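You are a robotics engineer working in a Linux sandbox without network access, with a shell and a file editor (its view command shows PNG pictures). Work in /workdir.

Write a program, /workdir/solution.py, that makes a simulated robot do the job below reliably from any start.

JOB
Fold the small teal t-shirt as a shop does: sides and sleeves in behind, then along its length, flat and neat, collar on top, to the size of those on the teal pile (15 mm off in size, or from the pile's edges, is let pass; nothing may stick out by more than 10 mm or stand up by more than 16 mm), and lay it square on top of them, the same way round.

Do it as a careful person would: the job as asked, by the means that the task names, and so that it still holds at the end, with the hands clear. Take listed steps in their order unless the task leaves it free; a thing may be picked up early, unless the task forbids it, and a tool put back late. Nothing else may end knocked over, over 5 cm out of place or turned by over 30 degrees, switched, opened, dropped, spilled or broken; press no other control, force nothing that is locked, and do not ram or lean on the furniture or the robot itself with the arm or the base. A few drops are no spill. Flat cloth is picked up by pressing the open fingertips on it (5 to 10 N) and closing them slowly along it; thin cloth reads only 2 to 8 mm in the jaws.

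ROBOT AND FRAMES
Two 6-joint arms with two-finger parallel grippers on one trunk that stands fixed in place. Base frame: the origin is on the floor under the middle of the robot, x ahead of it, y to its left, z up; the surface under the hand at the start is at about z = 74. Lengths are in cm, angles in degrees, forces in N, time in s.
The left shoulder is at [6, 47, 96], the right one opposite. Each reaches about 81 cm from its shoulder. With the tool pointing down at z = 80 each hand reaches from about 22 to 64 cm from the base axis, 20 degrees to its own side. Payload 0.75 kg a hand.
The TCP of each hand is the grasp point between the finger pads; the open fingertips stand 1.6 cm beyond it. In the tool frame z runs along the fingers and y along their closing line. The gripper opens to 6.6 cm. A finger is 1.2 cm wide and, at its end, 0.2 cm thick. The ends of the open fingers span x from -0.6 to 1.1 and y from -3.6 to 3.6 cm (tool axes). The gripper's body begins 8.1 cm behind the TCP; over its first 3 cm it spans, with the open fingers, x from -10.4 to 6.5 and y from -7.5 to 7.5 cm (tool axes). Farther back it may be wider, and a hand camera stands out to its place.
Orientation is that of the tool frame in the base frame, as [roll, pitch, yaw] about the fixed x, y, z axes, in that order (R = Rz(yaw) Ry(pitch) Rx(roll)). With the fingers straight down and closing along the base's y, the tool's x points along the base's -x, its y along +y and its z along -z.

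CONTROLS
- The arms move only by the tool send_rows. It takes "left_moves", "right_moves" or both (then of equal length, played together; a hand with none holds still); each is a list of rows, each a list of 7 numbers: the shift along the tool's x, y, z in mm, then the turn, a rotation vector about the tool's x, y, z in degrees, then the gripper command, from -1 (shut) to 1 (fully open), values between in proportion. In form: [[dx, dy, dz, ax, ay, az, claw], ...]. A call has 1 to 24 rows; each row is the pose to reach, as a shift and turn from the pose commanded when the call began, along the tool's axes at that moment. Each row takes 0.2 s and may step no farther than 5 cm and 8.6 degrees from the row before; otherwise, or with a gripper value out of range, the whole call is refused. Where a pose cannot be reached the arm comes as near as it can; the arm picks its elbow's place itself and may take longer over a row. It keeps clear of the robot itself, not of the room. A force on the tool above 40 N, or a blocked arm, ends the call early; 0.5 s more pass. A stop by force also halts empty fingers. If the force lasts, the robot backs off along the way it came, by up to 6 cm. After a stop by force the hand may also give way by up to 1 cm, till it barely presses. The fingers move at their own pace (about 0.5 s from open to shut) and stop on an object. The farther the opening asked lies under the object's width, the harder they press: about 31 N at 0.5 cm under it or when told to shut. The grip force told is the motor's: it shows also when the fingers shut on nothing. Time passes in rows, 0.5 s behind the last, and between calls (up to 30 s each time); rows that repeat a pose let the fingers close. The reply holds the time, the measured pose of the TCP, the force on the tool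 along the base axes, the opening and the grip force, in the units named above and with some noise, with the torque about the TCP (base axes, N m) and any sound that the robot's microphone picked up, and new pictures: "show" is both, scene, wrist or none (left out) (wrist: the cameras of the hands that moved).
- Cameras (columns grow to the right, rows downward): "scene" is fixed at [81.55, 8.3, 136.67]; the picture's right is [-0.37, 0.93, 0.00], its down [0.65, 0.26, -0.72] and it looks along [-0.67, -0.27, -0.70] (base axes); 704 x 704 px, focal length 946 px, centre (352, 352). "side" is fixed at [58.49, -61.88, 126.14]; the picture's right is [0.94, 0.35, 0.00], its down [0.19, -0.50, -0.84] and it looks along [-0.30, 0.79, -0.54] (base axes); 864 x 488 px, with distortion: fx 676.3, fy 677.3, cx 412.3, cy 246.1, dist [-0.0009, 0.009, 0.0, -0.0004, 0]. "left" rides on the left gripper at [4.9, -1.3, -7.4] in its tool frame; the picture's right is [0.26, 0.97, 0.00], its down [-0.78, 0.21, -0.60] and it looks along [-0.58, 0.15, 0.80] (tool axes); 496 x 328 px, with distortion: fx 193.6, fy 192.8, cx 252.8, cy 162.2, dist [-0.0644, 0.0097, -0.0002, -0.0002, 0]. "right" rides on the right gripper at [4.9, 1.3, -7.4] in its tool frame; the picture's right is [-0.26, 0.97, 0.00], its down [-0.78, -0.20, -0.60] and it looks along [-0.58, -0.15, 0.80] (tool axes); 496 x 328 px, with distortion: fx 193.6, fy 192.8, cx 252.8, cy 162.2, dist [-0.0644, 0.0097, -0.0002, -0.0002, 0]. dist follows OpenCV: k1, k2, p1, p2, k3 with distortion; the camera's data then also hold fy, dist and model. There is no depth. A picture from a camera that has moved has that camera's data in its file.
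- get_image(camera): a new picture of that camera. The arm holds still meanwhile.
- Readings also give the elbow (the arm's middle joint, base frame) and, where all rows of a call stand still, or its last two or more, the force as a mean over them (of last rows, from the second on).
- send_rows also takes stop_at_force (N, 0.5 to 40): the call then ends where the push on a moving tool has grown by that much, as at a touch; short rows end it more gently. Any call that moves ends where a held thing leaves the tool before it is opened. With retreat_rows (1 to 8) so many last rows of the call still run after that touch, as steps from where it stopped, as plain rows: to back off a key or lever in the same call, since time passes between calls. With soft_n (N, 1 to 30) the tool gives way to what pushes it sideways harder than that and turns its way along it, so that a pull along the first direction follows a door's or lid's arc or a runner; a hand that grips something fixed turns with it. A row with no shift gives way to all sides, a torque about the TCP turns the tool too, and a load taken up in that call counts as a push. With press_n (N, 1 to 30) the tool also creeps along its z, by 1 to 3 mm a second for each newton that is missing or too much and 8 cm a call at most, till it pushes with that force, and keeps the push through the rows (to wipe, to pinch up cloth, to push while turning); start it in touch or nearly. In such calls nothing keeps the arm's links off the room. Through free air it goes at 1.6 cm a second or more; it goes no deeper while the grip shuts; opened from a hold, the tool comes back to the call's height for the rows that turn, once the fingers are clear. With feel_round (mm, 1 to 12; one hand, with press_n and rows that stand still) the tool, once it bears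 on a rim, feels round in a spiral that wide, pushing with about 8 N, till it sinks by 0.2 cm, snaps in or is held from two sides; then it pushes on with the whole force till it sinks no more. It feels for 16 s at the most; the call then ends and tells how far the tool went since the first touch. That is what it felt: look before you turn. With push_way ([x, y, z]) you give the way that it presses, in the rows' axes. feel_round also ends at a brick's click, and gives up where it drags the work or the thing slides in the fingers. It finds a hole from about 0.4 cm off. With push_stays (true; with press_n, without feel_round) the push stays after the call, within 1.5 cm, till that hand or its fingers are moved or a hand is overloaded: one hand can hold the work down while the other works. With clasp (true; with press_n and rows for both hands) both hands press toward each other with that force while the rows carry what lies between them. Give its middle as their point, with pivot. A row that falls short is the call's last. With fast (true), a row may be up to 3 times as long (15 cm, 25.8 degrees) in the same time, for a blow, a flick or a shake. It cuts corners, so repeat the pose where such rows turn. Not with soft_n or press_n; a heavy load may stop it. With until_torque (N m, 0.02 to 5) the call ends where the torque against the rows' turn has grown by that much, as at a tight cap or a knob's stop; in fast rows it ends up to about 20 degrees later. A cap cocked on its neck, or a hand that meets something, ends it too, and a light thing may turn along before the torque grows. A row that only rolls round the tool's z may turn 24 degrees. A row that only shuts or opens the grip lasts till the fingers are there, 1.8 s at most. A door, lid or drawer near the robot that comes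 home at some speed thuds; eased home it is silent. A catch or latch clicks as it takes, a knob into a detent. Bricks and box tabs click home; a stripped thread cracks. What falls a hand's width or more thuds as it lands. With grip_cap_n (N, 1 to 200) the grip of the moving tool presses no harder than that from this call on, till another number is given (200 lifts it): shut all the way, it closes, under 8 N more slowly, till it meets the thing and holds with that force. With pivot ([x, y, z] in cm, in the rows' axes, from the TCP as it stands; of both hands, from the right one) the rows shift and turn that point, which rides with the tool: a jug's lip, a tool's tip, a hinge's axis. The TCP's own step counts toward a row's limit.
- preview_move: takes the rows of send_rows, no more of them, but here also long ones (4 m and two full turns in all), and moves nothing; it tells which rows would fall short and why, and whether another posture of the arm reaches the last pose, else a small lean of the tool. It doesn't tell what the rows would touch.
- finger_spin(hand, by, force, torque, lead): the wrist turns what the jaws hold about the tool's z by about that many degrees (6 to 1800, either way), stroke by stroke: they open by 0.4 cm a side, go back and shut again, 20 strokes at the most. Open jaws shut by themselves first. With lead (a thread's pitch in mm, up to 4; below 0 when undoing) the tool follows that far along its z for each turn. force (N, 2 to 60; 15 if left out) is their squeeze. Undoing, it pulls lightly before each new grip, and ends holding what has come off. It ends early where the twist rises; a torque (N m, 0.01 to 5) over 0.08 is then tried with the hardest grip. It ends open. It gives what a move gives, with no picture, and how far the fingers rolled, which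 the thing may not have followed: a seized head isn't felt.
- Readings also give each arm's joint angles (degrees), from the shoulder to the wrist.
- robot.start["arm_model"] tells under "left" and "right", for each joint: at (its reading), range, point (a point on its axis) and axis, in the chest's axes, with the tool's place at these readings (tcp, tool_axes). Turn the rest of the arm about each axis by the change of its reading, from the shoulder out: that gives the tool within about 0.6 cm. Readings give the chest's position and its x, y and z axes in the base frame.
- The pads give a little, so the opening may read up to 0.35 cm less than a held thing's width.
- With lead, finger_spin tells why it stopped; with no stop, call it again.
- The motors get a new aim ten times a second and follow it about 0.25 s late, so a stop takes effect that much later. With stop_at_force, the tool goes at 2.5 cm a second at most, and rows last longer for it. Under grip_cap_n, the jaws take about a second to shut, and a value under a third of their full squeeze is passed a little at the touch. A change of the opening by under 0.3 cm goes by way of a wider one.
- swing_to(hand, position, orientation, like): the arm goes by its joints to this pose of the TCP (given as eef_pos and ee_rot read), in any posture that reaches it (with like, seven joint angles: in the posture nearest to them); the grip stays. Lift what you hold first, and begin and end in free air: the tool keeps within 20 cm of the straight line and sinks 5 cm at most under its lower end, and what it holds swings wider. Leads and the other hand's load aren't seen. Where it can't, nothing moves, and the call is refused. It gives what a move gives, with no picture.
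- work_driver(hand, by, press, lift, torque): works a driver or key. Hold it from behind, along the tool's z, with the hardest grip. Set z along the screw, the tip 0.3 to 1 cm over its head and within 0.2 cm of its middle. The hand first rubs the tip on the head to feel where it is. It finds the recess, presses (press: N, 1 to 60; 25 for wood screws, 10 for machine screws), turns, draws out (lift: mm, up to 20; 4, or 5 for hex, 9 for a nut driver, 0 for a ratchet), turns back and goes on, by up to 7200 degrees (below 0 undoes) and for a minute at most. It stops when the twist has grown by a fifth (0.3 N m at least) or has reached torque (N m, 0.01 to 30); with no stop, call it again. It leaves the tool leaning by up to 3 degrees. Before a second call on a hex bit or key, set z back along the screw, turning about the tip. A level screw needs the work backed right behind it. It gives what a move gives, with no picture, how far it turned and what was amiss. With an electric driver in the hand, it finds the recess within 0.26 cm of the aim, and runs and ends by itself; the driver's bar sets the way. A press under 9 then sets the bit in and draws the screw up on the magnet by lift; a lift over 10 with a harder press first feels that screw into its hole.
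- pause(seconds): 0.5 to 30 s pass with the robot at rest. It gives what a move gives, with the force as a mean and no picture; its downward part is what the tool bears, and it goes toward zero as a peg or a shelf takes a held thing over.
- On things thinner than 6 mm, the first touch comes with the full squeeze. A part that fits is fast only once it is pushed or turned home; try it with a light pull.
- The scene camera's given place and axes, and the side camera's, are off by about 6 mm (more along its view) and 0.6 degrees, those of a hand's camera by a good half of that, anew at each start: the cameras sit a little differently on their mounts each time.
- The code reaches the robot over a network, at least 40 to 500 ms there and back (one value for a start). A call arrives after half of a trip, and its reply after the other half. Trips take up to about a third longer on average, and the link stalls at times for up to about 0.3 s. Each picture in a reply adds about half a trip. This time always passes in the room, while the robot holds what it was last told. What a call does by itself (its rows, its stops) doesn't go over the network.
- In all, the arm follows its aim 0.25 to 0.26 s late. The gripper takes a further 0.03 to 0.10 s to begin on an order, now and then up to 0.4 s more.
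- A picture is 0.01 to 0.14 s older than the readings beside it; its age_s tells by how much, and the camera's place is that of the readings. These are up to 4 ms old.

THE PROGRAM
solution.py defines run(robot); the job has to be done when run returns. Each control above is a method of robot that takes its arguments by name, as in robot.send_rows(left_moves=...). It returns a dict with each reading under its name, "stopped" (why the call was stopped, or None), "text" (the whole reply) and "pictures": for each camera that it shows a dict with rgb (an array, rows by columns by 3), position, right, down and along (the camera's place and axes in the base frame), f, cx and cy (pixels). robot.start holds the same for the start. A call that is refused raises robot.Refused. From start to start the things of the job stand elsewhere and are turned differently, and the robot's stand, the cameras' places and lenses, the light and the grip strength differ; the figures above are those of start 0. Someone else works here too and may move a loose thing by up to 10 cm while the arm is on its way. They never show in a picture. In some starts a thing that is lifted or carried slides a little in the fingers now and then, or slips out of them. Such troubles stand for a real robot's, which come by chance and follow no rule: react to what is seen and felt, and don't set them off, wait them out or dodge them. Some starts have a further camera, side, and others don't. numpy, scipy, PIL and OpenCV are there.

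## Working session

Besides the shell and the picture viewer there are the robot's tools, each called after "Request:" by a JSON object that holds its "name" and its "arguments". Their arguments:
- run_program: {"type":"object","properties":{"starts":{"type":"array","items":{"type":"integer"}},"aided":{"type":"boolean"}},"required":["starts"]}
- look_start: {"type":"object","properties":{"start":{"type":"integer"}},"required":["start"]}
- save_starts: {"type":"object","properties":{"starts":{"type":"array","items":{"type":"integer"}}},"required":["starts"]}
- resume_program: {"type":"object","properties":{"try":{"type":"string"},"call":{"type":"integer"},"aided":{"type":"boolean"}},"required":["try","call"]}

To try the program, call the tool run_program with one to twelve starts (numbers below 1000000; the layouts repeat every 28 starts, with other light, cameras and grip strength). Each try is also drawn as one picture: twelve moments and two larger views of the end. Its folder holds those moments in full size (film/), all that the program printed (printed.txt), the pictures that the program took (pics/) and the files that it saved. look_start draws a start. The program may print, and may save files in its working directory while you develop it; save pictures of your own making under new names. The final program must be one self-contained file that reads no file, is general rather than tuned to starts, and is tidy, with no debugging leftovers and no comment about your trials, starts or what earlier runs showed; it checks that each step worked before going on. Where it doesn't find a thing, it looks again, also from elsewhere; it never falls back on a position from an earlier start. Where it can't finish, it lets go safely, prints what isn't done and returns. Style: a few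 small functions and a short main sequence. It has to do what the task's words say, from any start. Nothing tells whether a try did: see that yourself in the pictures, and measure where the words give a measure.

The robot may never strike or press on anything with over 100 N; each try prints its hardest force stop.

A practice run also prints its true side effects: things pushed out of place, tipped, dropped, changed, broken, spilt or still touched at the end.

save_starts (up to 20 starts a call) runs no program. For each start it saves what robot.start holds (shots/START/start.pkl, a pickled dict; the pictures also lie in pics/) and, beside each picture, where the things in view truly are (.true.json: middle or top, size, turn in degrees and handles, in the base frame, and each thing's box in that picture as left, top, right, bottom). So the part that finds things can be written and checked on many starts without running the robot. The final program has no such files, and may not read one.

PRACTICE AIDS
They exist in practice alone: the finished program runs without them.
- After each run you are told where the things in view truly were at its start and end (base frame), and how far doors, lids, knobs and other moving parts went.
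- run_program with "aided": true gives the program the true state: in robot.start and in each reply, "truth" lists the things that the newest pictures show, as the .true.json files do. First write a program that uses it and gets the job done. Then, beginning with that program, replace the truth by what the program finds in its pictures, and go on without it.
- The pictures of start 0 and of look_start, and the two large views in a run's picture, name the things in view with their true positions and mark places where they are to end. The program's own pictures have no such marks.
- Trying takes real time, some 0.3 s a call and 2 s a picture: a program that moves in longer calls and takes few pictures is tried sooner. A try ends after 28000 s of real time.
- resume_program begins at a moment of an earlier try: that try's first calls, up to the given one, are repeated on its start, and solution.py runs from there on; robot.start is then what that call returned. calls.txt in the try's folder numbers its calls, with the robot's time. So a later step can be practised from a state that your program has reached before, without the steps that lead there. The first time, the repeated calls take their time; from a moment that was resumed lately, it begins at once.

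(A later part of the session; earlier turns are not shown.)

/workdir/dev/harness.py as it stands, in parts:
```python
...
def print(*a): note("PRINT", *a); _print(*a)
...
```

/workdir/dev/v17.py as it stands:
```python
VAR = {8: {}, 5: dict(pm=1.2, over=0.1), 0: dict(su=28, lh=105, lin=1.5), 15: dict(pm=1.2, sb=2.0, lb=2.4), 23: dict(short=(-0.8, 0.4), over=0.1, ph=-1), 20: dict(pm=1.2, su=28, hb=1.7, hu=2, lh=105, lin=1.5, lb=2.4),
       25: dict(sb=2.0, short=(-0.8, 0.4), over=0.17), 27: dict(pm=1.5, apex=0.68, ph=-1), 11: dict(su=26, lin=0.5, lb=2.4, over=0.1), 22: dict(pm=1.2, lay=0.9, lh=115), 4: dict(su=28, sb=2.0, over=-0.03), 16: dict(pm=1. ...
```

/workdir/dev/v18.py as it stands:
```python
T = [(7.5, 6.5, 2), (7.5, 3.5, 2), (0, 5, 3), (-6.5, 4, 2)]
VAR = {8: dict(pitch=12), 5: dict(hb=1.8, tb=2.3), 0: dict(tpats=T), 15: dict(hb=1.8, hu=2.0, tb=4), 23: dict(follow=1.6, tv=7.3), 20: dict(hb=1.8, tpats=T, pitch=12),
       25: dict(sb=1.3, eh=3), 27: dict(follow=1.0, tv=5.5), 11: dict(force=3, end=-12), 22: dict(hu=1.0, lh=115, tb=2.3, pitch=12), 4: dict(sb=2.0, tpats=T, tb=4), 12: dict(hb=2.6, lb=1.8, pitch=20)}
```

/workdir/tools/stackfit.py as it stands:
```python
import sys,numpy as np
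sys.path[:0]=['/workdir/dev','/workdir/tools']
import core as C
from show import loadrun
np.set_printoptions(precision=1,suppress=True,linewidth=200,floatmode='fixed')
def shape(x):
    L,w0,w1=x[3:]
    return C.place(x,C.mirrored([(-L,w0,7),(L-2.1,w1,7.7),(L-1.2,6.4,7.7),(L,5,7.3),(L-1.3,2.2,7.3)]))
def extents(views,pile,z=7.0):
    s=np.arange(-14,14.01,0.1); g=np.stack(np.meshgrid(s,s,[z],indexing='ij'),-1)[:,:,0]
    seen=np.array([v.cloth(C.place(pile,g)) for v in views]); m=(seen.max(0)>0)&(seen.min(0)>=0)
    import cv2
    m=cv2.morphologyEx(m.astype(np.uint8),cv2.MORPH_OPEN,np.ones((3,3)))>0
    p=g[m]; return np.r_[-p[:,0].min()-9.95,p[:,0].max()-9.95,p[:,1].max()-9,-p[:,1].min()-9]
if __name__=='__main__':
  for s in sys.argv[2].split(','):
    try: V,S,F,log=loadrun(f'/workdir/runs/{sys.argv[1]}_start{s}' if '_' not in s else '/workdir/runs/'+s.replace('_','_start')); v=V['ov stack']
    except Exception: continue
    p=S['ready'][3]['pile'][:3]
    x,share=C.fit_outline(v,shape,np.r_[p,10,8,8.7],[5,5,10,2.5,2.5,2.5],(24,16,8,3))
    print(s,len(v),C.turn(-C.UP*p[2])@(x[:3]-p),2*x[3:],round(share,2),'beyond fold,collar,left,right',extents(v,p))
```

View /workdir/tmp/a.png

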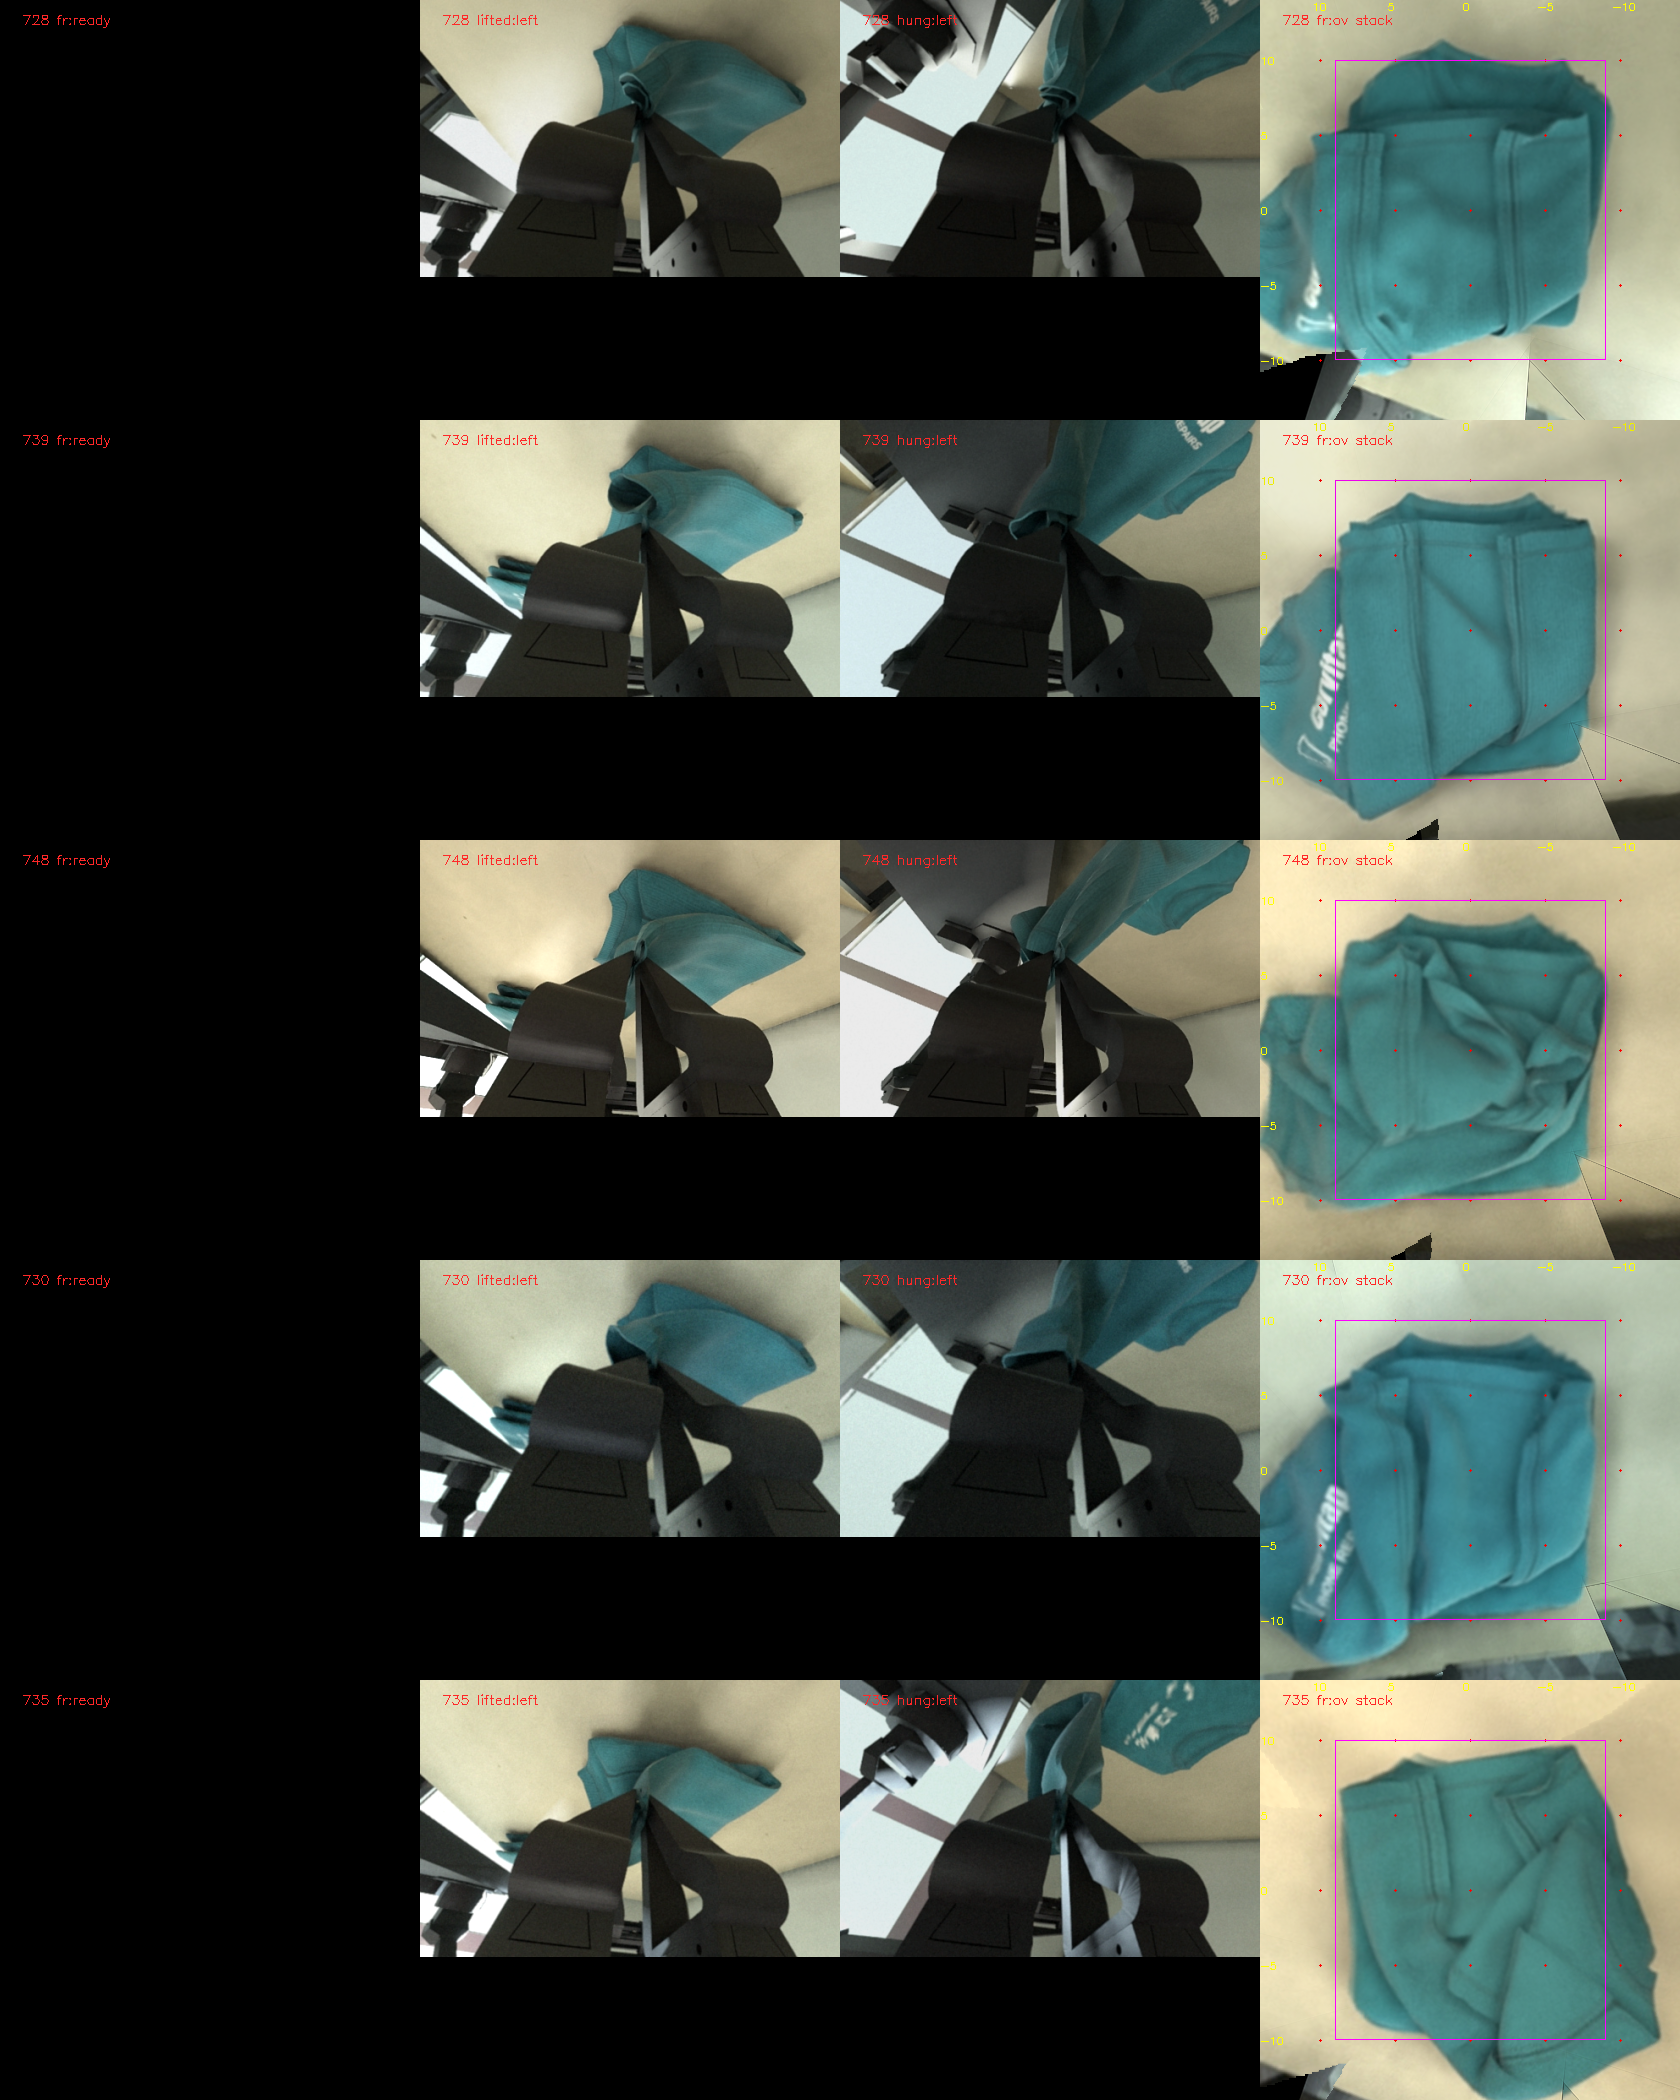

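```bash
cd /workdir && ls dev tools && cat tools/widths.py && cat tools/skew.py && cat dev/harness.py | head -80
```

```text
dev:
core.py
harness.py
old
steps.py
v17.py
v18.py
v20.py
v21.py
v22.py
v23.py
v24.py
v25.py
v26.py

tools:
body.py
build.py
cal1.py
cal2.py
cal3.py
cal4.py
cal5.py
collar.py
corners.py
cuff.py
dry.py
final.py
fit0.py
gaps.py
geo.py
hem.py
jm.py
judge.py
mont.py
nudges.py
off1.py
ov.py
pile0.py
pile1.py
pinches.py
room.py
shoves.py
show.py
skew.py
stackfit.py
stiff.py
t1.py
tops.py
views.py
widths.py
import sys,glob,pickle,numpy as np
sys.path[:0]=['/workdir/dev','/workdir/tools']
import core as C
from show import loadrun
from stackfit import extents
np.set_printoptions(precision=1,suppress=True,linewidth=220,floatmode='fixed',sign=' ')
R=[]
for run in sys.argv[1:]:
  for d in sorted(glob.glob(f'/workdir/runs/{run}_start*')):
    try: V,S,F,log=loadrun(d); v=V['ov stack']
    except Exception: continue
    s=S['fit side1'][3]['x']; pk=S['fit packet'][3]['x']; tk=S['ready'][3]['x']; p=S['ready'][3]['pile'][:3]; e=extents(v,p); st=S['fit stack'][3]['x']
    import re; P=open(d+'/notes.txt').readline(); g=lambda k:(re.findall(f"'{k}': ([-\\d.]+)",P) or ['-'])[0]
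    print(d.split('/')[-1].ljust(13),g('cfold'),g('hfold'),g('uf'),g('tv'),g('end'),'strip R h,s L h,s',s[3:],'sum',s[3:5]+s[5:7],'packet',2*pk[3:],'turned',2*tk[3:],'stack',2*st[3:],'len,wid',np.array([19.9+e[0]+e[1],18+e[2]+e[3]]))
    R.append(np.r_[s[3:5]+s[5:7],2*pk[3:],2*tk[3:],19.9+e[0]+e[1],18+e[2]+e[3]])
R=np.array(R); np.set_printoptions(precision=2); print(R.mean(0),R.std(0)); print(np.corrcoef(R.T)[-2:])
"""skew.py RUN starts: neck and tips in the frame of the two hands from pinch to placement"""
import sys,pickle,numpy as np
sys.path[:0]=['/workdir/dev']
import core as C
np.set_printoptions(precision=1,suppress=True,linewidth=200)
for s in sys.argv[2].split(','):
    d=f'/workdir/runs/{sys.argv[1]}_start{s}' if '_' not in s else '/workdir/runs/'+s.replace('_','_start')
    log=pickle.load(open(d+'/log.pkl','rb')); on=False; truth=None; out=[]
    for l in log:
        if l[0]=='call' and l[3].get('truth'): truth=l[3]['truth']
        if l[0]=='state':
            if l[1]=='ready':
                on=True; pk=l[4]['x']; pile=l[4]['pile']; fr=np.r_[C.place(pk,(-pk[3],0,0))[:2],pk[2]-180]
            if on and l[1] in('ready','pressed left','pinched left','pressed right','pinched right','hung','placed','poured','nudging','nudged','patted'):
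                arms={}
                for n in l[3]: arms[n]=C.Arm.__new__(C.Arm); arms[n].__dict__.update(l[3][n])
                f=pile if l[1] in('hung','placed','poured','nudging','nudged','patted') else fr
                loc=lambda p:(np.array(p)-[f[0],f[1],74])@C.turn(C.UP*f[2])
                t=[x for x in truth if 'neck' in x]
                if not t: continue
                t=t[0]
                out.append(f"   {l[1]:14s} L{loc(arms['left'].tip()[0])} R{loc(arms['right'].tip()[0])} neck{loc(t['neck'])} mid{loc(t['centre'])} hem{loc(t['own_corners'][0])}{loc(t['own_corners'][1])}")
    print(s,'packet',pk,'pile',pile); print('\n'.join(o for o in out if len(sys.argv)<4 or any(k in o for k in sys.argv[3].split(','))))


# ---------------------------------------------------------------- practice harness
import pickle, time, traceback, base64
RESUME = None
KEYS = {0: [49.9, -12.0, 43.7, -49.2], 1: [42.5, -3.0, 34.5, -43.9], 2: [44.9, -7.0, 33.1, -36.4], 3: [44.9, -2.0, 35.8, -37.5], 4: [41.0, 2.0, 33.9, -37.0], 5: [44.9, 3.0, 44.8, -35.6], 6: [40.3, -1.3, 31.0, -42.5], 7: [44.9, -7.0, 40.0, -40.5], 8: [43.6, -1.8, 35.0, -37.4], 9: [39.9, -12.0, 34.9, -47.1], 10: [44.9, -2.0, 40.2, -38.5], 11: [40.7, 2.9, 29.6, -37.3], 12: [44.9, -2.0, 45.5, -37.9], 13: [44.9, -12.0, 44.8, -47.9], 14: [40.9, 4.0, 32.7, -37.7], 15: [45.1, -7.7, 42.1, -48.8], 16: [39.3, 1.5, 43.1, -39.7], 17: [39.6, -6.1, 35.9, -47.8], 18: [39.9, -7.0, 37.3, -43.3], 19: [39.9, -7.0, 30.1, -37.5], 20: [42.3, -2.2, 31.5, -41.1], 21: [39.9, -2.0, 36.7, -40.5], 22: [47.0, -10.9, 34.7, -52.2], 23: [47.4, 5.2, 39.6, -36.6], 24: [47.1, -8.6, 43.6, -45.5], 25: [49.9, -12.0, 50.4, -49.1], 26: [44.9, -2.0, 36.0, -37.2], 27: [39.9, -12.0, 32.7, -47.5]}
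VAR = {}
_print = print
def print(*a): note("PRINT", *a); _print(*a)
LOG, NOTES, T0 = [], [], time.time()
def note(*a):
    NOTES.append(f"[{len([l for l in LOG if l[0] == 'call'])} {time.time() - T0:.0f}s] " + " ".join(str(np.round(x, 2).tolist()) if isinstance(x, (np.ndarray, float)) else str(x) for x in a))
    open("notes.txt", "w").write("\n".join(NOTES) + "\n")
class Spy:
    def __init__(self, robot):
        self.robot, self.start, self.Refused = robot, robot.start, robot.Refused
        self.truth = robot.start.get("truth"); self.last = robot.start
    def __getattr__(self, name):
        def call(**kw):
            r = getattr(self.robot, name)(**kw)
            self.truth = r.get("truth") or self.truth
            if "clock" in r: self.last = r
            LOG.append(("call", name, kw, {k: v for k, v in r.items() if k != "pictures"}, time.time() - T0))
            if r["stopped"] or "short" in r["text"]: note("!!", r["stopped"], [l for l in r["text"].split("\n") if "short" in l])
            return r
        return call
def layout(robot):
    t = robot.start["truth"]
    return min(KEYS, key=lambda i: np.abs(np.array(KEYS[i]) - (t[0]["centre"][:2] + t[1]["centre"][:2])).sum())
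_look = Hands.look
def look_logged(self, name):
    v = _look(self, name); LOG.append(("view", name, {**v.picture, "rgb": cv2.imencode(".jpg", v.picture["rgb"], [1, 97, cv2.IMWRITE_JPEG_SAMPLING_FACTOR, cv2.IMWRITE_JPEG_SAMPLING_FACTOR_444])[1]}, v.q, None, None, len([l for l in LOG if l[0] == 'call']))); return v
Hands.look = look_logged
def mark(hands, tag, *cams, **state):
    LOG.append(("mark", tag))
    for c in cams:
        if c in SIDE: hands.look(c)
        else:
            try: hands.robot.get_image(camera=c)
            except hands.robot.Refused: pass
    r = hands.robot.last
    note(tag, "t", r.get("clock"), *[x for a in hands.arms.values() for x in (a.name[0], a.tip()[0], "err", a.tip()[0] - a.goal[0], "gap", a.gap, "Fz", r[a.name + "_wrist_force"][2])])
    for t in hands.robot.truth or []:
        if (cams or tag[:3] == "fit") and "neck" in t: note("      truth", t["own_corners"], t["neck"], t["top_z"])
    if tag in ("fit pile", "shoved", "placed", "nudged", "fit stack", "done"): note("      pile", [t["centre"] + [round(t["yaw"] + 90, 1)] for t in hands.robot.truth or [] if "neck" not in t])
    LOG.append(("state", tag, len([l for l in LOG if l[0] == 'call']), {n: dict(a.__dict__) for n, a in hands.arms.items()}, state))
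def dump(): pickle.dump(LOG, open("log.pkl", "wb"))
_run = run
def run(robot):
    if "truth" in robot.start: P.update(VAR.get(layout(robot), {}))
    note(P)
    try: _run(Spy(robot))
    except Exception: note(traceback.format_exc()); print(traceback.format_exc()[-300:])
    finally: note("end"); dump()
def DRY(robot):
    Grip.find_edge = lambda self, view: None
    real, t = search, robot.start["truth"][1]
    globals()["search"] = lambda views, shape, guess, reach, turns: real(views, shape, guess, reach, turns) if reach == 30 else np.r_[t["centre"][:2], t["yaw"] + 90] if reach == 22 else guess
def resumed(robot):
    hands = Hands.__new__(Hands); hands.robot = robot; hands.arms = {}
    for n, d in RESUME[1].items():
        hands.arms[n] = Arm.__new__(Arm); hands.arms[n].__dict__.update(d)
    return hands
def profile(hands, frame, base, tag):
    hands.move({n: [(place(frame, (0, s * v, base + h)), pointing(frame[2] - 90 * s, lean), OPEN) for v, h, lean in ((11, 10, 40), (14, 4, 58), (14, 4, 58))] for n, s in SIDE.items()})
    mark(hands, tag, "left", "right", "side", frame=frame, base=base)
    hands.move({n: [(place(frame, (-4, s * 11, base + 9)), pointing(frame[2] - 90 * s, 40), OPEN)] for n, s in SIDE.items()})
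def tagged(what, x):
    if what == "shirt": return {3: "shirt", 5: "side-1", 7: "side1"}[len(x)]
    return {"folded shirt": "packet" if abs(x[2]) < 40 else "turned", "shirt on the pile": "stack"}.get(what, what)
P = dict(off=1.4, cfold=9.55, hfold=9.1, roll=22, sb=1.6, hu=1.7, hb=1.75, lay=1.7, lin=1.1, lb=1.8, uf=20.65, tv=6, tb=3.5, end=-9.85, hdip=4.5, lv=0.1,
         spats=[(11.5, 7, 5), (3.5, 6.8, 4)],
         pats=[(-7.3, 7, 2), (-7.3, 3.2, 2), (-1.5, 6.7, 4), (5, 6.7, 3.5), (5, 3.2, 3.5), (-1, 3.2, 4)])
```

```bash
cd /workdir && python tools/widths.py 021 022 023 024; for v in 21 22 23 24; do echo "== v$v"; grep -E "^(V|VAR|P\.update)" -A2 dev/v$v.py | cut -c1-260; done
```

```text
021_start0    9.6 8.6 20.55 6 -10 strip R h,s L h,s [ 8.6  8.3  7.2  8.6] sum [ 15.8  17.0] packet [ 19.0  16.2  18.1] turned [ 18.9  17.1  18.8] stack [ 20.9  15.7  19.6] len,wid [ 21.4  18.6]
021_start12   9.6 8.6 20.55 6 -10 strip R h,s L h,s [ 8.5  7.9  8.1  8.9] sum [ 16.6  16.8] packet [ 19.0  16.7  17.1] turned [ 18.7  17.8  17.7] stack [ 20.8  16.0  19.3] len,wid [ 20.5  18.5]
021_start13   9.6 8.6 20.55 5.5 -10 strip R h,s L h,s [ 9.1  8.3  8.6  9.4] sum [ 17.7  17.7] packet [ 18.9  17.6  18.6] turned [ 18.7  18.7  18.6] stack [ 20.9  17.1  19.9] len,wid [ 20.4  19.9]
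021_start15   9.6 8.6 20.55 6 -10 strip R h,s L h,s [ 7.4  8.8  7.8  8.5] sum [ 15.2  17.2] packet [ 19.3  16.6  17.3] turned [ 19.0  17.4  17.1] stack [ 20.6  16.1  19.4] len,wid [ 20.5  18.8]
021_start20   9.6 8.6 20.55 6 -10 strip R h,s L h,s [ 8.5  8.2  8.0  8.4] sum [ 16.6  16.6] packet [ 18.9  17.6  16.8] turned [ 18.9  18.9  16.7] stack [ 20.8  17.0  17.9] len,wid [ 20.8  18.1]
021_start24   9.6 8.6 20.55 6 -10.3 strip R h,s L h,s [ 8.4  8.4  7.4  8.7] sum [ 15.8  17.1] packet [ 19.8  16.4  17.7] turned [ 19.4  16.7  17.6] stack [ 20.3  16.1  18.7] len,wid [ 19.9  17.8]
021_start25   9.6 8.6 20.55 6 -10 strip R h,s L h,s [ 7.8  8.2  7.9  8.7] sum [ 15.7  16.9] packet [ 18.9  16.5  17.2] turned [ 19.0  17.3  17.4] stack [ 20.9  16.5  18.2] len,wid [ 20.8  17.6]
021_start27   9.6 8.6 20.55 6 -10 strip R h,s L h,s [ 8.5  8.3  7.5  8.3] sum [ 16.0  16.6] packet [ 18.7  16.7  16.7] turned [ 18.4  17.5  16.6] stack [ 20.3  16.3  18.8] len,wid [ 20.9  18.2]
021_start3    9.6 8.6 20.55 6 -10.3 strip R h,s L h,s [ 8.3  8.5  8.3  8.8] sum [ 16.6  17.2] packet [ 19.2  17.3  17.1] turned [ 19.2  17.9  17.1] stack [ 20.4  17.0  19.1] len,wid [ 20.1  19.2]
021_start4    9.6 8.6 20.55 6 -10 strip R h,s L h,s [ 7.1  8.2  7.8  8.6] sum [ 14.9  16.8] packet [ 18.8  16.2  16.8] turned [ 18.8  17.1  16.8] stack [ 20.6  16.0  18.0] len,wid [ 20.1  18.1]
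021_start9    9.6 8.6 20.55 5.5 -10 strip R h,s L h,s [ 8.3  8.3  7.9  8.3] sum [ 16.2  16.6] packet [ 19.3  16.4  18.4] turned [ 19.0  16.9  18.4] stack [ 20.7  16.9  17.4] len,wid [ 20.5  17.4]
022_start108  9.6 8.6 20.55 6 -10.2 strip R h,s L h,s [ 7.8  8.6  7.6  8.4] sum [ 15.4  17.0] packet [ 19.3  16.3  17.3] turned [ 19.1  16.8  18.0] stack [ 20.5  15.8  17.9] len,wid [ 20.4  17.5]
022_start132  9.6 8.6 20.55 6 -10.2 strip R h,s L h,s [ 8.2  8.6  7.7  8.5] sum [ 15.9  17.1] packet [ 19.1  16.5  17.2] turned [ 19.3  17.5  18.0] stack [ 20.5  16.1  19.3] len,wid [ 20.2  18.6]
022_start144  9.9 9.2 20.55 6 -10.2 strip R h,s L h,s [ 8.8  8.5  8.0  8.8] sum [ 16.7  17.2] packet [ 19.4  16.3  18.6] turned [ 19.2  17.3  18.5] stack [ 20.0  16.7  19.2] len,wid [ 20.1  18.5]
022_start190  9.9 9.2 20.55 6 -10.2 strip R h,s L h,s [ 8.9  8.8  8.2  9.4] sum [ 17.1  18.3] packet [ 19.2  17.9  19.2] turned [ 19.1  19.2  19.2] stack [ 20.4  17.4  20.7] len,wid [ 20.3  19.7]
022_start209  9.9 9.2 20.55 6 -10.2 strip R h,s L h,s [ 8.0  8.6  8.0  8.6] sum [ 16.0  17.2] packet [ 19.2  16.8  17.7] turned [ 19.0  16.7  19.3] stack [ 20.0  15.9  19.9] len,wid [ 19.8  19.4]
022_start236  9.9 9.2 20.55 6 -10.2 strip R h,s L h,s [ 9.0  8.7  8.2  8.6] sum [ 17.3  17.3] packet [ 19.3  17.3  18.0] turned [ 19.3  17.9  18.8] stack [ 20.5  17.1  18.5] len,wid [ 20.2  18.3]
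022_start263  9.6 8.6 20.55 6 -10.2 strip R h,s L h,s [ 7.4  8.4  7.7  8.5] sum [ 15.0  17.0] packet [ 19.1  16.1  17.4] turned [ 19.3  17.0  17.9] stack [ 20.4  15.5  20.0] len,wid [ 20.4  19.3]
022_start299  9.9 9.2 20.55 6 -10.2 strip R h,s L h,s [ 8.9  8.9  7.9  9.1] sum [ 16.8  18.0] packet [ 19.2  17.7  18.1] turned [ 19.2  18.2  18.3] stack [ 20.3  17.2  19.5] len,wid [ 20.4  18.8]
022_start331  9.9 9.2 20.55 6 -10.2 strip R h,s L h,s [ 8.2  8.8  8.7  9.5] sum [ 16.8  18.3] packet [ 19.2  17.3  18.7] turned [ 19.2  18.2  18.7] stack [ 20.2  17.7  18.3] len,wid [ 20.4  18.3]
022_start343  9.9 9.2 20.55 6 -10.2 strip R h,s L h,s [ 8.8  8.5  7.7  8.8] sum [ 16.6  17.3] packet [ 18.7  17.0  17.6] turned [ 18.7  18.3  17.5] stack [ 21.1  17.1  19.8] len,wid [ 20.9  19.5]
022_start55   9.9 9.2 20.55 6 -10.2 strip R h,s L h,s [ 9.1  8.9  7.7  8.3] sum [ 16.8  17.2] packet [ 19.4  17.2  18.8] turned [ 19.3  17.9  18.9] stack [ 20.4  17.4  19.3] len,wid [ 19.8  18.6]
022_start71   9.9 9.2 20.55 6 -10.2 strip R h,s L h,s [ 9.2  9.0  8.9  8.9] sum [ 18.1  17.9] packet [ 19.1  18.3  18.7] turned [ 19.2  19.6  18.3] stack [ 20.4  18.5  19.3] len,wid [ 20.1  18.8]
023_start375  9.9 9.2 20.55 6.5 -10 strip R h,s L h,s [ 7.7  8.8  9.3  9.0] sum [ 17.0  17.8] packet [ 18.8  17.9  17.7] turned [ 19.1  19.2  17.3] stack [ 20.2  18.3  18.4] len,wid [ 20.4  18.6]
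023_start419  9.9 9.2 20.55 6.5 -10 strip R h,s L h,s [ 7.9  9.1  9.1  8.4] sum [ 17.0  17.4] packet [ 19.2  17.7  17.8] turned [ 19.4  18.3  18.0] stack [ 20.0  17.1  19.3] len,wid [ 20.0  19.0]
023_start439  9.9 9.2 20.55 6 -10 strip R h,s L h,s [ 8.9  8.5  8.5  8.9] sum [ 17.4  17.4] packet [ 19.0  17.4  17.6] turned [ 19.1  18.4  18.3] stack [ 20.5  16.7  19.9] len,wid [ 20.3  19.5]
023_start454  9.9 9.2 20.55 6 -10 strip R h,s L h,s [ 8.7  8.8  7.3  9.4] sum [ 16.1  18.2] packet [ 19.1  17.0  18.9] turned [ 19.1  18.0  18.8] stack [ 19.9  17.0  19.3] len,wid [ 20.0  19.3]
023_start477  9.9 9.2 20.55 6.5 -10 strip R h,s L h,s [ 9.6  9.2  8.7  9.0] sum [ 18.3  18.3] packet [ 18.9  18.5  18.0] turned [ 19.1  19.3  18.5] stack [ 21.0  18.5  18.8] len,wid [ 21.1  19.0]
023_start506  9.9 9.2 20.55 6.5 -10 strip R h,s L h,s [ 8.8  8.7  8.5  8.7] sum [ 17.3  17.4] packet [ 19.0  17.8  17.8] turned [ 19.0  18.2  18.4] stack [ 20.6  17.4  20.3] len,wid [ 20.7  19.5]
023_start537  9.9 9.2 20.55 6 -10 strip R h,s L h,s [ 7.7  9.1  7.5  9.2] sum [ 15.2  18.3] packet [ 19.4  16.5  18.9] turned [ 19.4  17.3  18.5] stack [ 20.0  16.1  20.8] len,wid [ 20.1  19.8]
023_start574  9.9 9.2 20.55 6 -10 strip R h,s L h,s [ 8.4  8.5  9.0  9.1] sum [ 17.4  17.6] packet [ 19.0  17.5  18.0] turned [ 19.1  18.9  18.5] stack [ 20.5  17.1  20.7] len,wid [ 20.6  20.2]
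023_start604  9.9 9.2 20.55 6.5 -10 strip R h,s L h,s [ 8.4  8.8  8.8  9.0] sum [ 17.2  17.8] packet [ 19.0  16.8  18.7] turned [ 19.1  17.4  18.7] stack [ 20.5  16.2  21.1] len,wid [ 20.6  20.1]
023_start633  9.9 9.2 20.55 6.5 -10 strip R h,s L h,s [ 8.7  8.7  8.4  9.2] sum [ 17.1  17.9] packet [ 19.0  17.8  18.0] turned [ 19.0  18.6  18.0] stack [ 20.5  18.4  17.9] len,wid [ 20.4  18.6]
023_start665  9.9 9.2 20.55 6 -10 strip R h,s L h,s [ 8.9  8.9  8.4  9.0] sum [ 17.3  17.9] packet [ 19.3  17.2  18.9] turned [ 19.2  18.9  18.0] stack [ 19.9  16.8  20.5] len,wid [ 19.8  20.0]
023_start698  9.9 9.2 20.55 6 -10 strip R h,s L h,s [ 9.1  8.7  8.3  8.6] sum [ 17.4  17.3] packet [ 19.0  17.6  17.4] turned [ 19.2  18.2  18.3] stack [ 20.4  16.9  19.6] len,wid [ 20.5  19.4]
024_start700  9.55 9.1 20.65 6 -9.85 strip R h,s L h,s [ 8.5  8.3  7.3  8.1] sum [ 15.8  16.4] packet [ 19.1  16.3  17.3] turned [ 18.8  17.1  17.9] stack [ 20.1  15.6  18.9] len,wid [ 20.0  19.2]
024_start703  9.55 9.1 20.65 6 -9.85 strip R h,s L h,s [ 8.9  8.4  8.6  9.5] sum [ 17.5  17.9] packet [ 19.6  18.3  17.6] turned [ 19.6  19.5  17.7] stack [ 19.9  18.0  19.5] len,wid [ 19.8  19.3]
024_start707  9.55 9.1 20.65 6 -9.85 strip R h,s L h,s [ 9.1  8.1  7.0  8.4] sum [ 16.1  16.5] packet [ 19.3  16.4  17.0] turned [ 19.1  17.7  17.4] stack [ 20.3  16.5  19.8] len,wid [ 20.8  19.3]
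024_start708  9.55 9.1 20.65 6 -9.85 strip R h,s L h,s [ 8.3  8.3  8.3  8.5] sum [ 16.6  16.8] packet [ 18.9  16.4  18.2] turned [ 19.3  17.1  18.7] stack [ 19.9  15.9  18.7] len,wid [ 20.3  18.1]
024_start709  9.55 9.1 20.65 6 -9.85 strip R h,s L h,s [ 8.5  9.4  7.8  8.3] sum [ 16.3  17.7] packet [ 18.4  17.6  17.7] turned [ 18.5  17.9  18.2] stack [ 20.4  17.5  19.8] len,wid [ 20.1  19.6]
024_start710  9.55 9.1 20.65 6 -9.85 strip R h,s L h,s [ 8.4  8.1  8.4  8.2] sum [ 16.9  16.3] packet [ 19.1  16.7  16.9] turned [ 19.1  17.3  17.5] stack [ 20.2  16.6  18.3] len,wid [ 19.8  18.0]
024_start713  9.55 9.1 20.65 6 -9.85 strip R h,s L h,s [ 8.5  8.5  8.1  8.4] sum [ 16.5  16.9] packet [ 19.3  16.4  17.5] turned [ 19.4  16.9  17.5] stack [ 20.1  16.2  19.0] len,wid [ 20.0  18.6]
024_start715  9.55 9.1 20.65 6 -9.85 strip R h,s L h,s [ 8.5  8.4  7.8  8.3] sum [ 16.3  16.6] packet [ 19.3  16.5  17.5] turned [ 19.1  17.1  17.9] stack [ 20.2  16.3  19.2] len,wid [ 19.5  18.4]
024_start718  9.55 9.1 20.65 6 -9.85 strip R h,s L h,s [ 8.9  8.6  8.0  9.3] sum [ 16.9  17.9] packet [ 19.4  17.7  18.3] turned [ 19.2  19.0  18.6] stack [ 20.2  17.4  19.7] len,wid [ 19.7  19.3]
024_start720  9.55 9.1 20.65 6 -9.85 strip R h,s L h,s [ 8.1  8.3  7.8  8.7] sum [ 15.8  17.0] packet [ 19.3  16.5  17.6] turned [ 19.0  17.3  18.0] stack [ 20.3  16.8  19.2] len,wid [ 20.1  19.0]
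024_start723  9.55 9.1 20.65 6 -9.85 strip R h,s L h,s [ 8.1  8.5  8.2  8.7] sum [ 16.4  17.2] packet [ 19.0  16.3  18.2] turned [ 19.1  17.2  18.3] stack [ 20.1  16.4  19.5] len,wid [ 20.0  18.8]
024_start724  9.55 9.1 20.65 6 -9.85 strip R h,s L h,s [ 8.3  8.1  7.8  8.6] sum [ 16.1  16.7] packet [ 19.4  16.3  17.0] turned [ 19.3  17.2  17.6] stack [ 20.0  17.3  19.1] len,wid [ 20.3  18.8]
[ 16.54  17.31  19.12  17.02  17.82  19.09  17.87  18.06  20.29  18.87] [ 0.78  0.55  0.24  0.66  0.65  0.23  0.80  0.63  0.39  0.68]
[[ 0.03 -0.05 -0.48  0.04 -0.18 -0.41  0.09 -0.13  1.00 -0.05]
 [ 0.34  0.51 -0.11  0.37  0.36 -0.01  0.41  0.34 -0.05  1.00]]
== v21
VAR = {27: dict(spats=S), 0: dict(spats=S), 9: dict(tv=5.5), 13: dict(tv=5.5, spats=S), 3: dict(tb=3.6, end=-10.3), 24: dict(tb=3.6, end=-10.3, spats=S)}
== v22
VAR = {27: {**W, **D}, 15: {**W, **D, **B}, 24: {**D}, 20: {**D, **B}, 4: {**W, **D, **T}, 22: {**W, **D, **B},
       13: {**W, **D}, 12: {**W, **T, "hdip": 6}, 11: {**B, "hdip": 6}, 19: {**W, "hdip": 6}, 23: {**W, **B, "hdip": 6}, 7: {**W, "hdip": 3.5, "hb": 1.9}}
== v23
VAR = {s: dict(kinds=K[i % 6], tv=6.5 if i % 4 < 2 else 6) for i, s in enumerate([11, 27, 19, 6, 1, 2, 5, 14, 16, 17, 21, 26])}
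== v24
VAR = {s: dict(miss=M[i]) for i, s in enumerate([0, 3, 7, 8, 9, 10, 13, 15, 18, 20, 23, 24])}
```

```bash
cd /workdir && python tools/judge.py 025; python -c "
import cv2
im=cv2.imread('tmp/j_025.png'); print(im.shape)"
```

```text
1008 8 fit [-0.1  0.4  1.1] [ 20.5  15.5  20.8] share 0.83 off 0.6 beyond fold,collar,left,right [ 0.6  0.2  1.1  0.6] length,width [ 20.7  19.7]
1009 4 fit [-0.2 -0.1  2.7] [ 20.3  16.6  20.5] share 0.89 off 0.8 beyond fold,collar,left,right [ 0.4 -0.1  1.0  0.7] length,width [ 20.2  19.7]
1010 8 fit [ 0.2  0.8  0.3] [ 20.9  16.2  19.4] share 0.78 off 0.9 beyond fold,collar,left,right [ 0.2  0.1  1.1  0.0] length,width [ 20.2  19.1]
1011 4 fit [-0.6  0.0 -0.0] [ 20.4  17.6  20.2] share 0.80 off 0.6 beyond fold,collar,left,right [ 1.0 -0.5  0.5  1.1] length,width [ 20.4  19.6]
1012 4 fit [-0.1 -0.2  1.7] [ 20.3  15.3  19.4] share 0.83 off 0.6 beyond fold,collar,left,right [ 0.6 -0.1  0.2  0.4] length,width [ 20.4  18.6]
1013 8 fit [ 0.7 -0.4 -1.3] [ 20.5  15.4  21.6] share 0.90 off 1.1 beyond fold,collar,left,right [-0.5  0.6  0.7  1.7] length,width [ 20.0  20.4]
1014 4 fit [-0.2  0.6  0.1] [ 20.2  16.6  18.1] share 0.83 off 0.6 beyond fold,collar,left,right [ 0.7 -0.6  0.1 -0.7] length,width [ 20.0  17.4]
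1015 4 fit [ 0.0  0.5 -0.6] [ 20.6  16.2  18.3] share 0.83 off 0.6 beyond fold,collar,left,right [ 0.3 -0.1  0.6 -0.4] length,width [ 20.1  18.2]
1016 8 fit [-0.0  0.3  1.4] [ 20.5  16.0  19.0] share 0.94 off 0.6 beyond fold,collar,left,right [ 0.5  0.2  0.4 -0.2] length,width [ 20.6  18.2]
1017 8 fit [ 0.7 -0.1 -2.2] [ 20.8  16.5  18.4] share 0.89 off 1.2 beyond fold,collar,left,right [-0.3  0.0 -0.3  0.4] length,width [ 19.6  18.1]
1018 4 fit [ 0.1  0.2  1.8] [ 20.3  17.0  19.1] share 0.84 off 0.6 beyond fold,collar,left,right [ 0.3 -0.1  0.8  0.0] length,width [ 20.1  18.8]
1019 4 fit [ 0.6 -0.3 -1.6] [ 20.1  16.4  19.1] share 0.90 off 1.0 beyond fold,collar,left,right [-0.4 -0.1 -0.1  0.8] length,width [ 19.4  18.7]
(900, 1200, 3)
```

View /workdir/tmp/j_025.png

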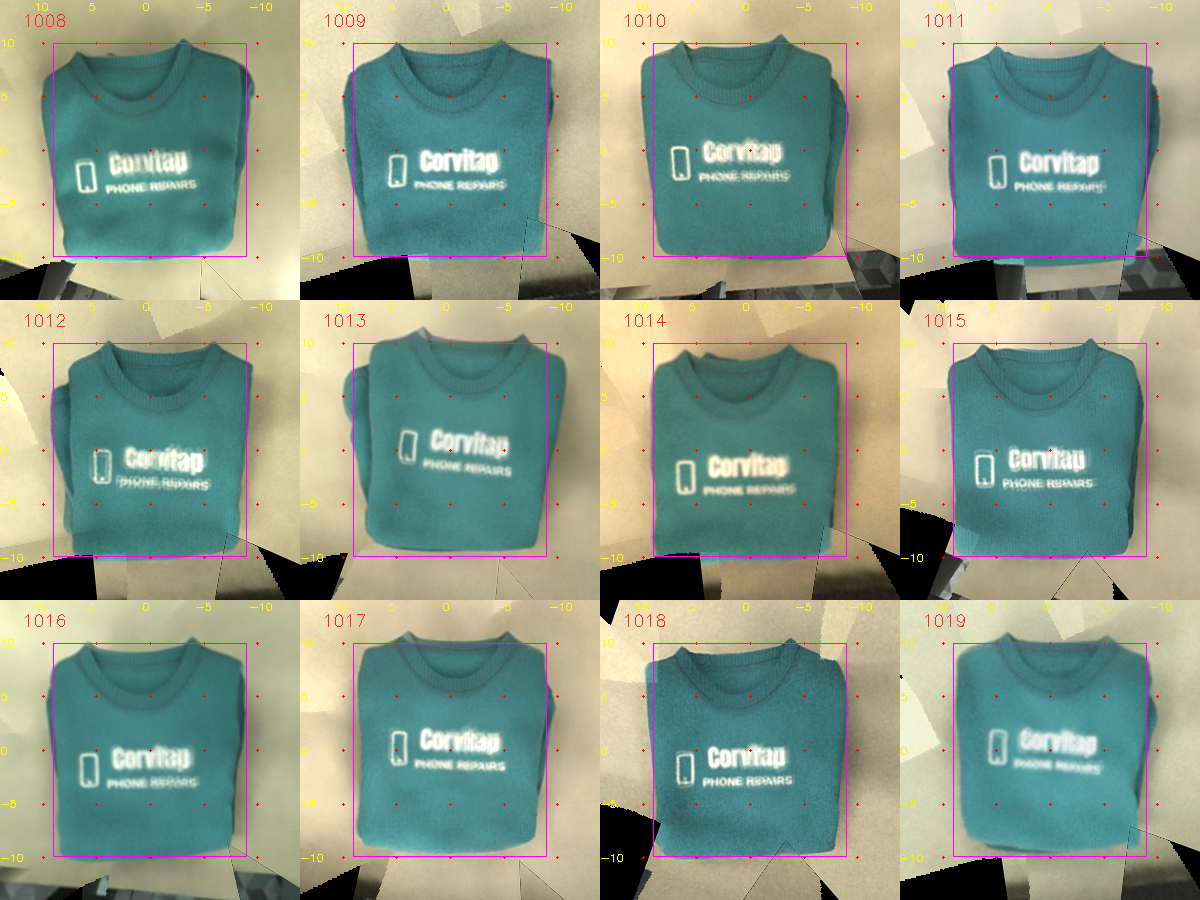

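```bash
cd /workdir && ls -la dev/old . | cut -c24-; ls runs | sed 's/_.*//' | uniq -c | tr '\n' ' '; grep -hE '^def |^    """' dev/old/v*.py dev/v17.py dev/v18.py dev/v2[0-4].py | sort | uniq -c | sort -rn | cut -c1-150 | head -70
```

```text
ent  4096 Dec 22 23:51 .
ot   4096 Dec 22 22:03 ..
ent  4096 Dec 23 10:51 dev
ent  4096 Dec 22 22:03 pics
ent  4096 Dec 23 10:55 runs
ent  4096 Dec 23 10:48 shots
ent 46077 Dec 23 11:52 solution.py
ent  4096 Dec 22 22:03 start0
ent  4096 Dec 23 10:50 tmp
ent  4096 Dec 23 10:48 tools



t  4096 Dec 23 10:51 .
t  4096 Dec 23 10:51 ..
t 18988 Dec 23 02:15 core.py
t 19827 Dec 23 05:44 core20.py
t 20420 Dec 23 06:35 core21.py
t 20533 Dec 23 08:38 core_023.py
t 20881 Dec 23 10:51 core_025.py
t  1354 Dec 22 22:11 e1.py
t  3236 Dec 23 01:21 e10.py
t  5914 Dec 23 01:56 e11.py
t  1255 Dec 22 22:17 e2.py
t  3414 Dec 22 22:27 e3.py
t   940 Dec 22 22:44 e4.py
t  7612 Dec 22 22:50 e5.py
t   745 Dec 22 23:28 e6.py
t  5802 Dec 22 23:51 e7.py
t  5281 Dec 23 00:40 e8.py
t  2346 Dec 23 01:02 e9.py
t 46077 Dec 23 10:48 final_025.py
t  3716 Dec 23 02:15 harness.py
t  2968 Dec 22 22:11 lib0.py
t  1854 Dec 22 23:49 side.py
t  6409 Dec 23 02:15 steps.py
t 21013 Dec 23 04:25 steps18.py
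t 22200 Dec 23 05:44 steps20.py
t 23728 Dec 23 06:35 steps21.py
t 24689 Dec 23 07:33 steps22.py
t 24111 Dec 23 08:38 steps_023.py
t 24656 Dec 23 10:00 steps_024.py
t 26284 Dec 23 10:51 steps_025.py
      1 002       1 004       4 005       8 006       3 007      12 008      12 009      12 010       1 011       1 012       1 013       1 014       1 015       1 016      12 017      12 018       1 019      12 020      12 021      12 022      12 023      12 024      12 025      12 027       1 def stack(hands, packet, pile):
      1 def put_on_pile(hands, packet):
      1 def nudge(hands, pile, kind, way):grep: dev/old/v*.py: No such file or directory
```

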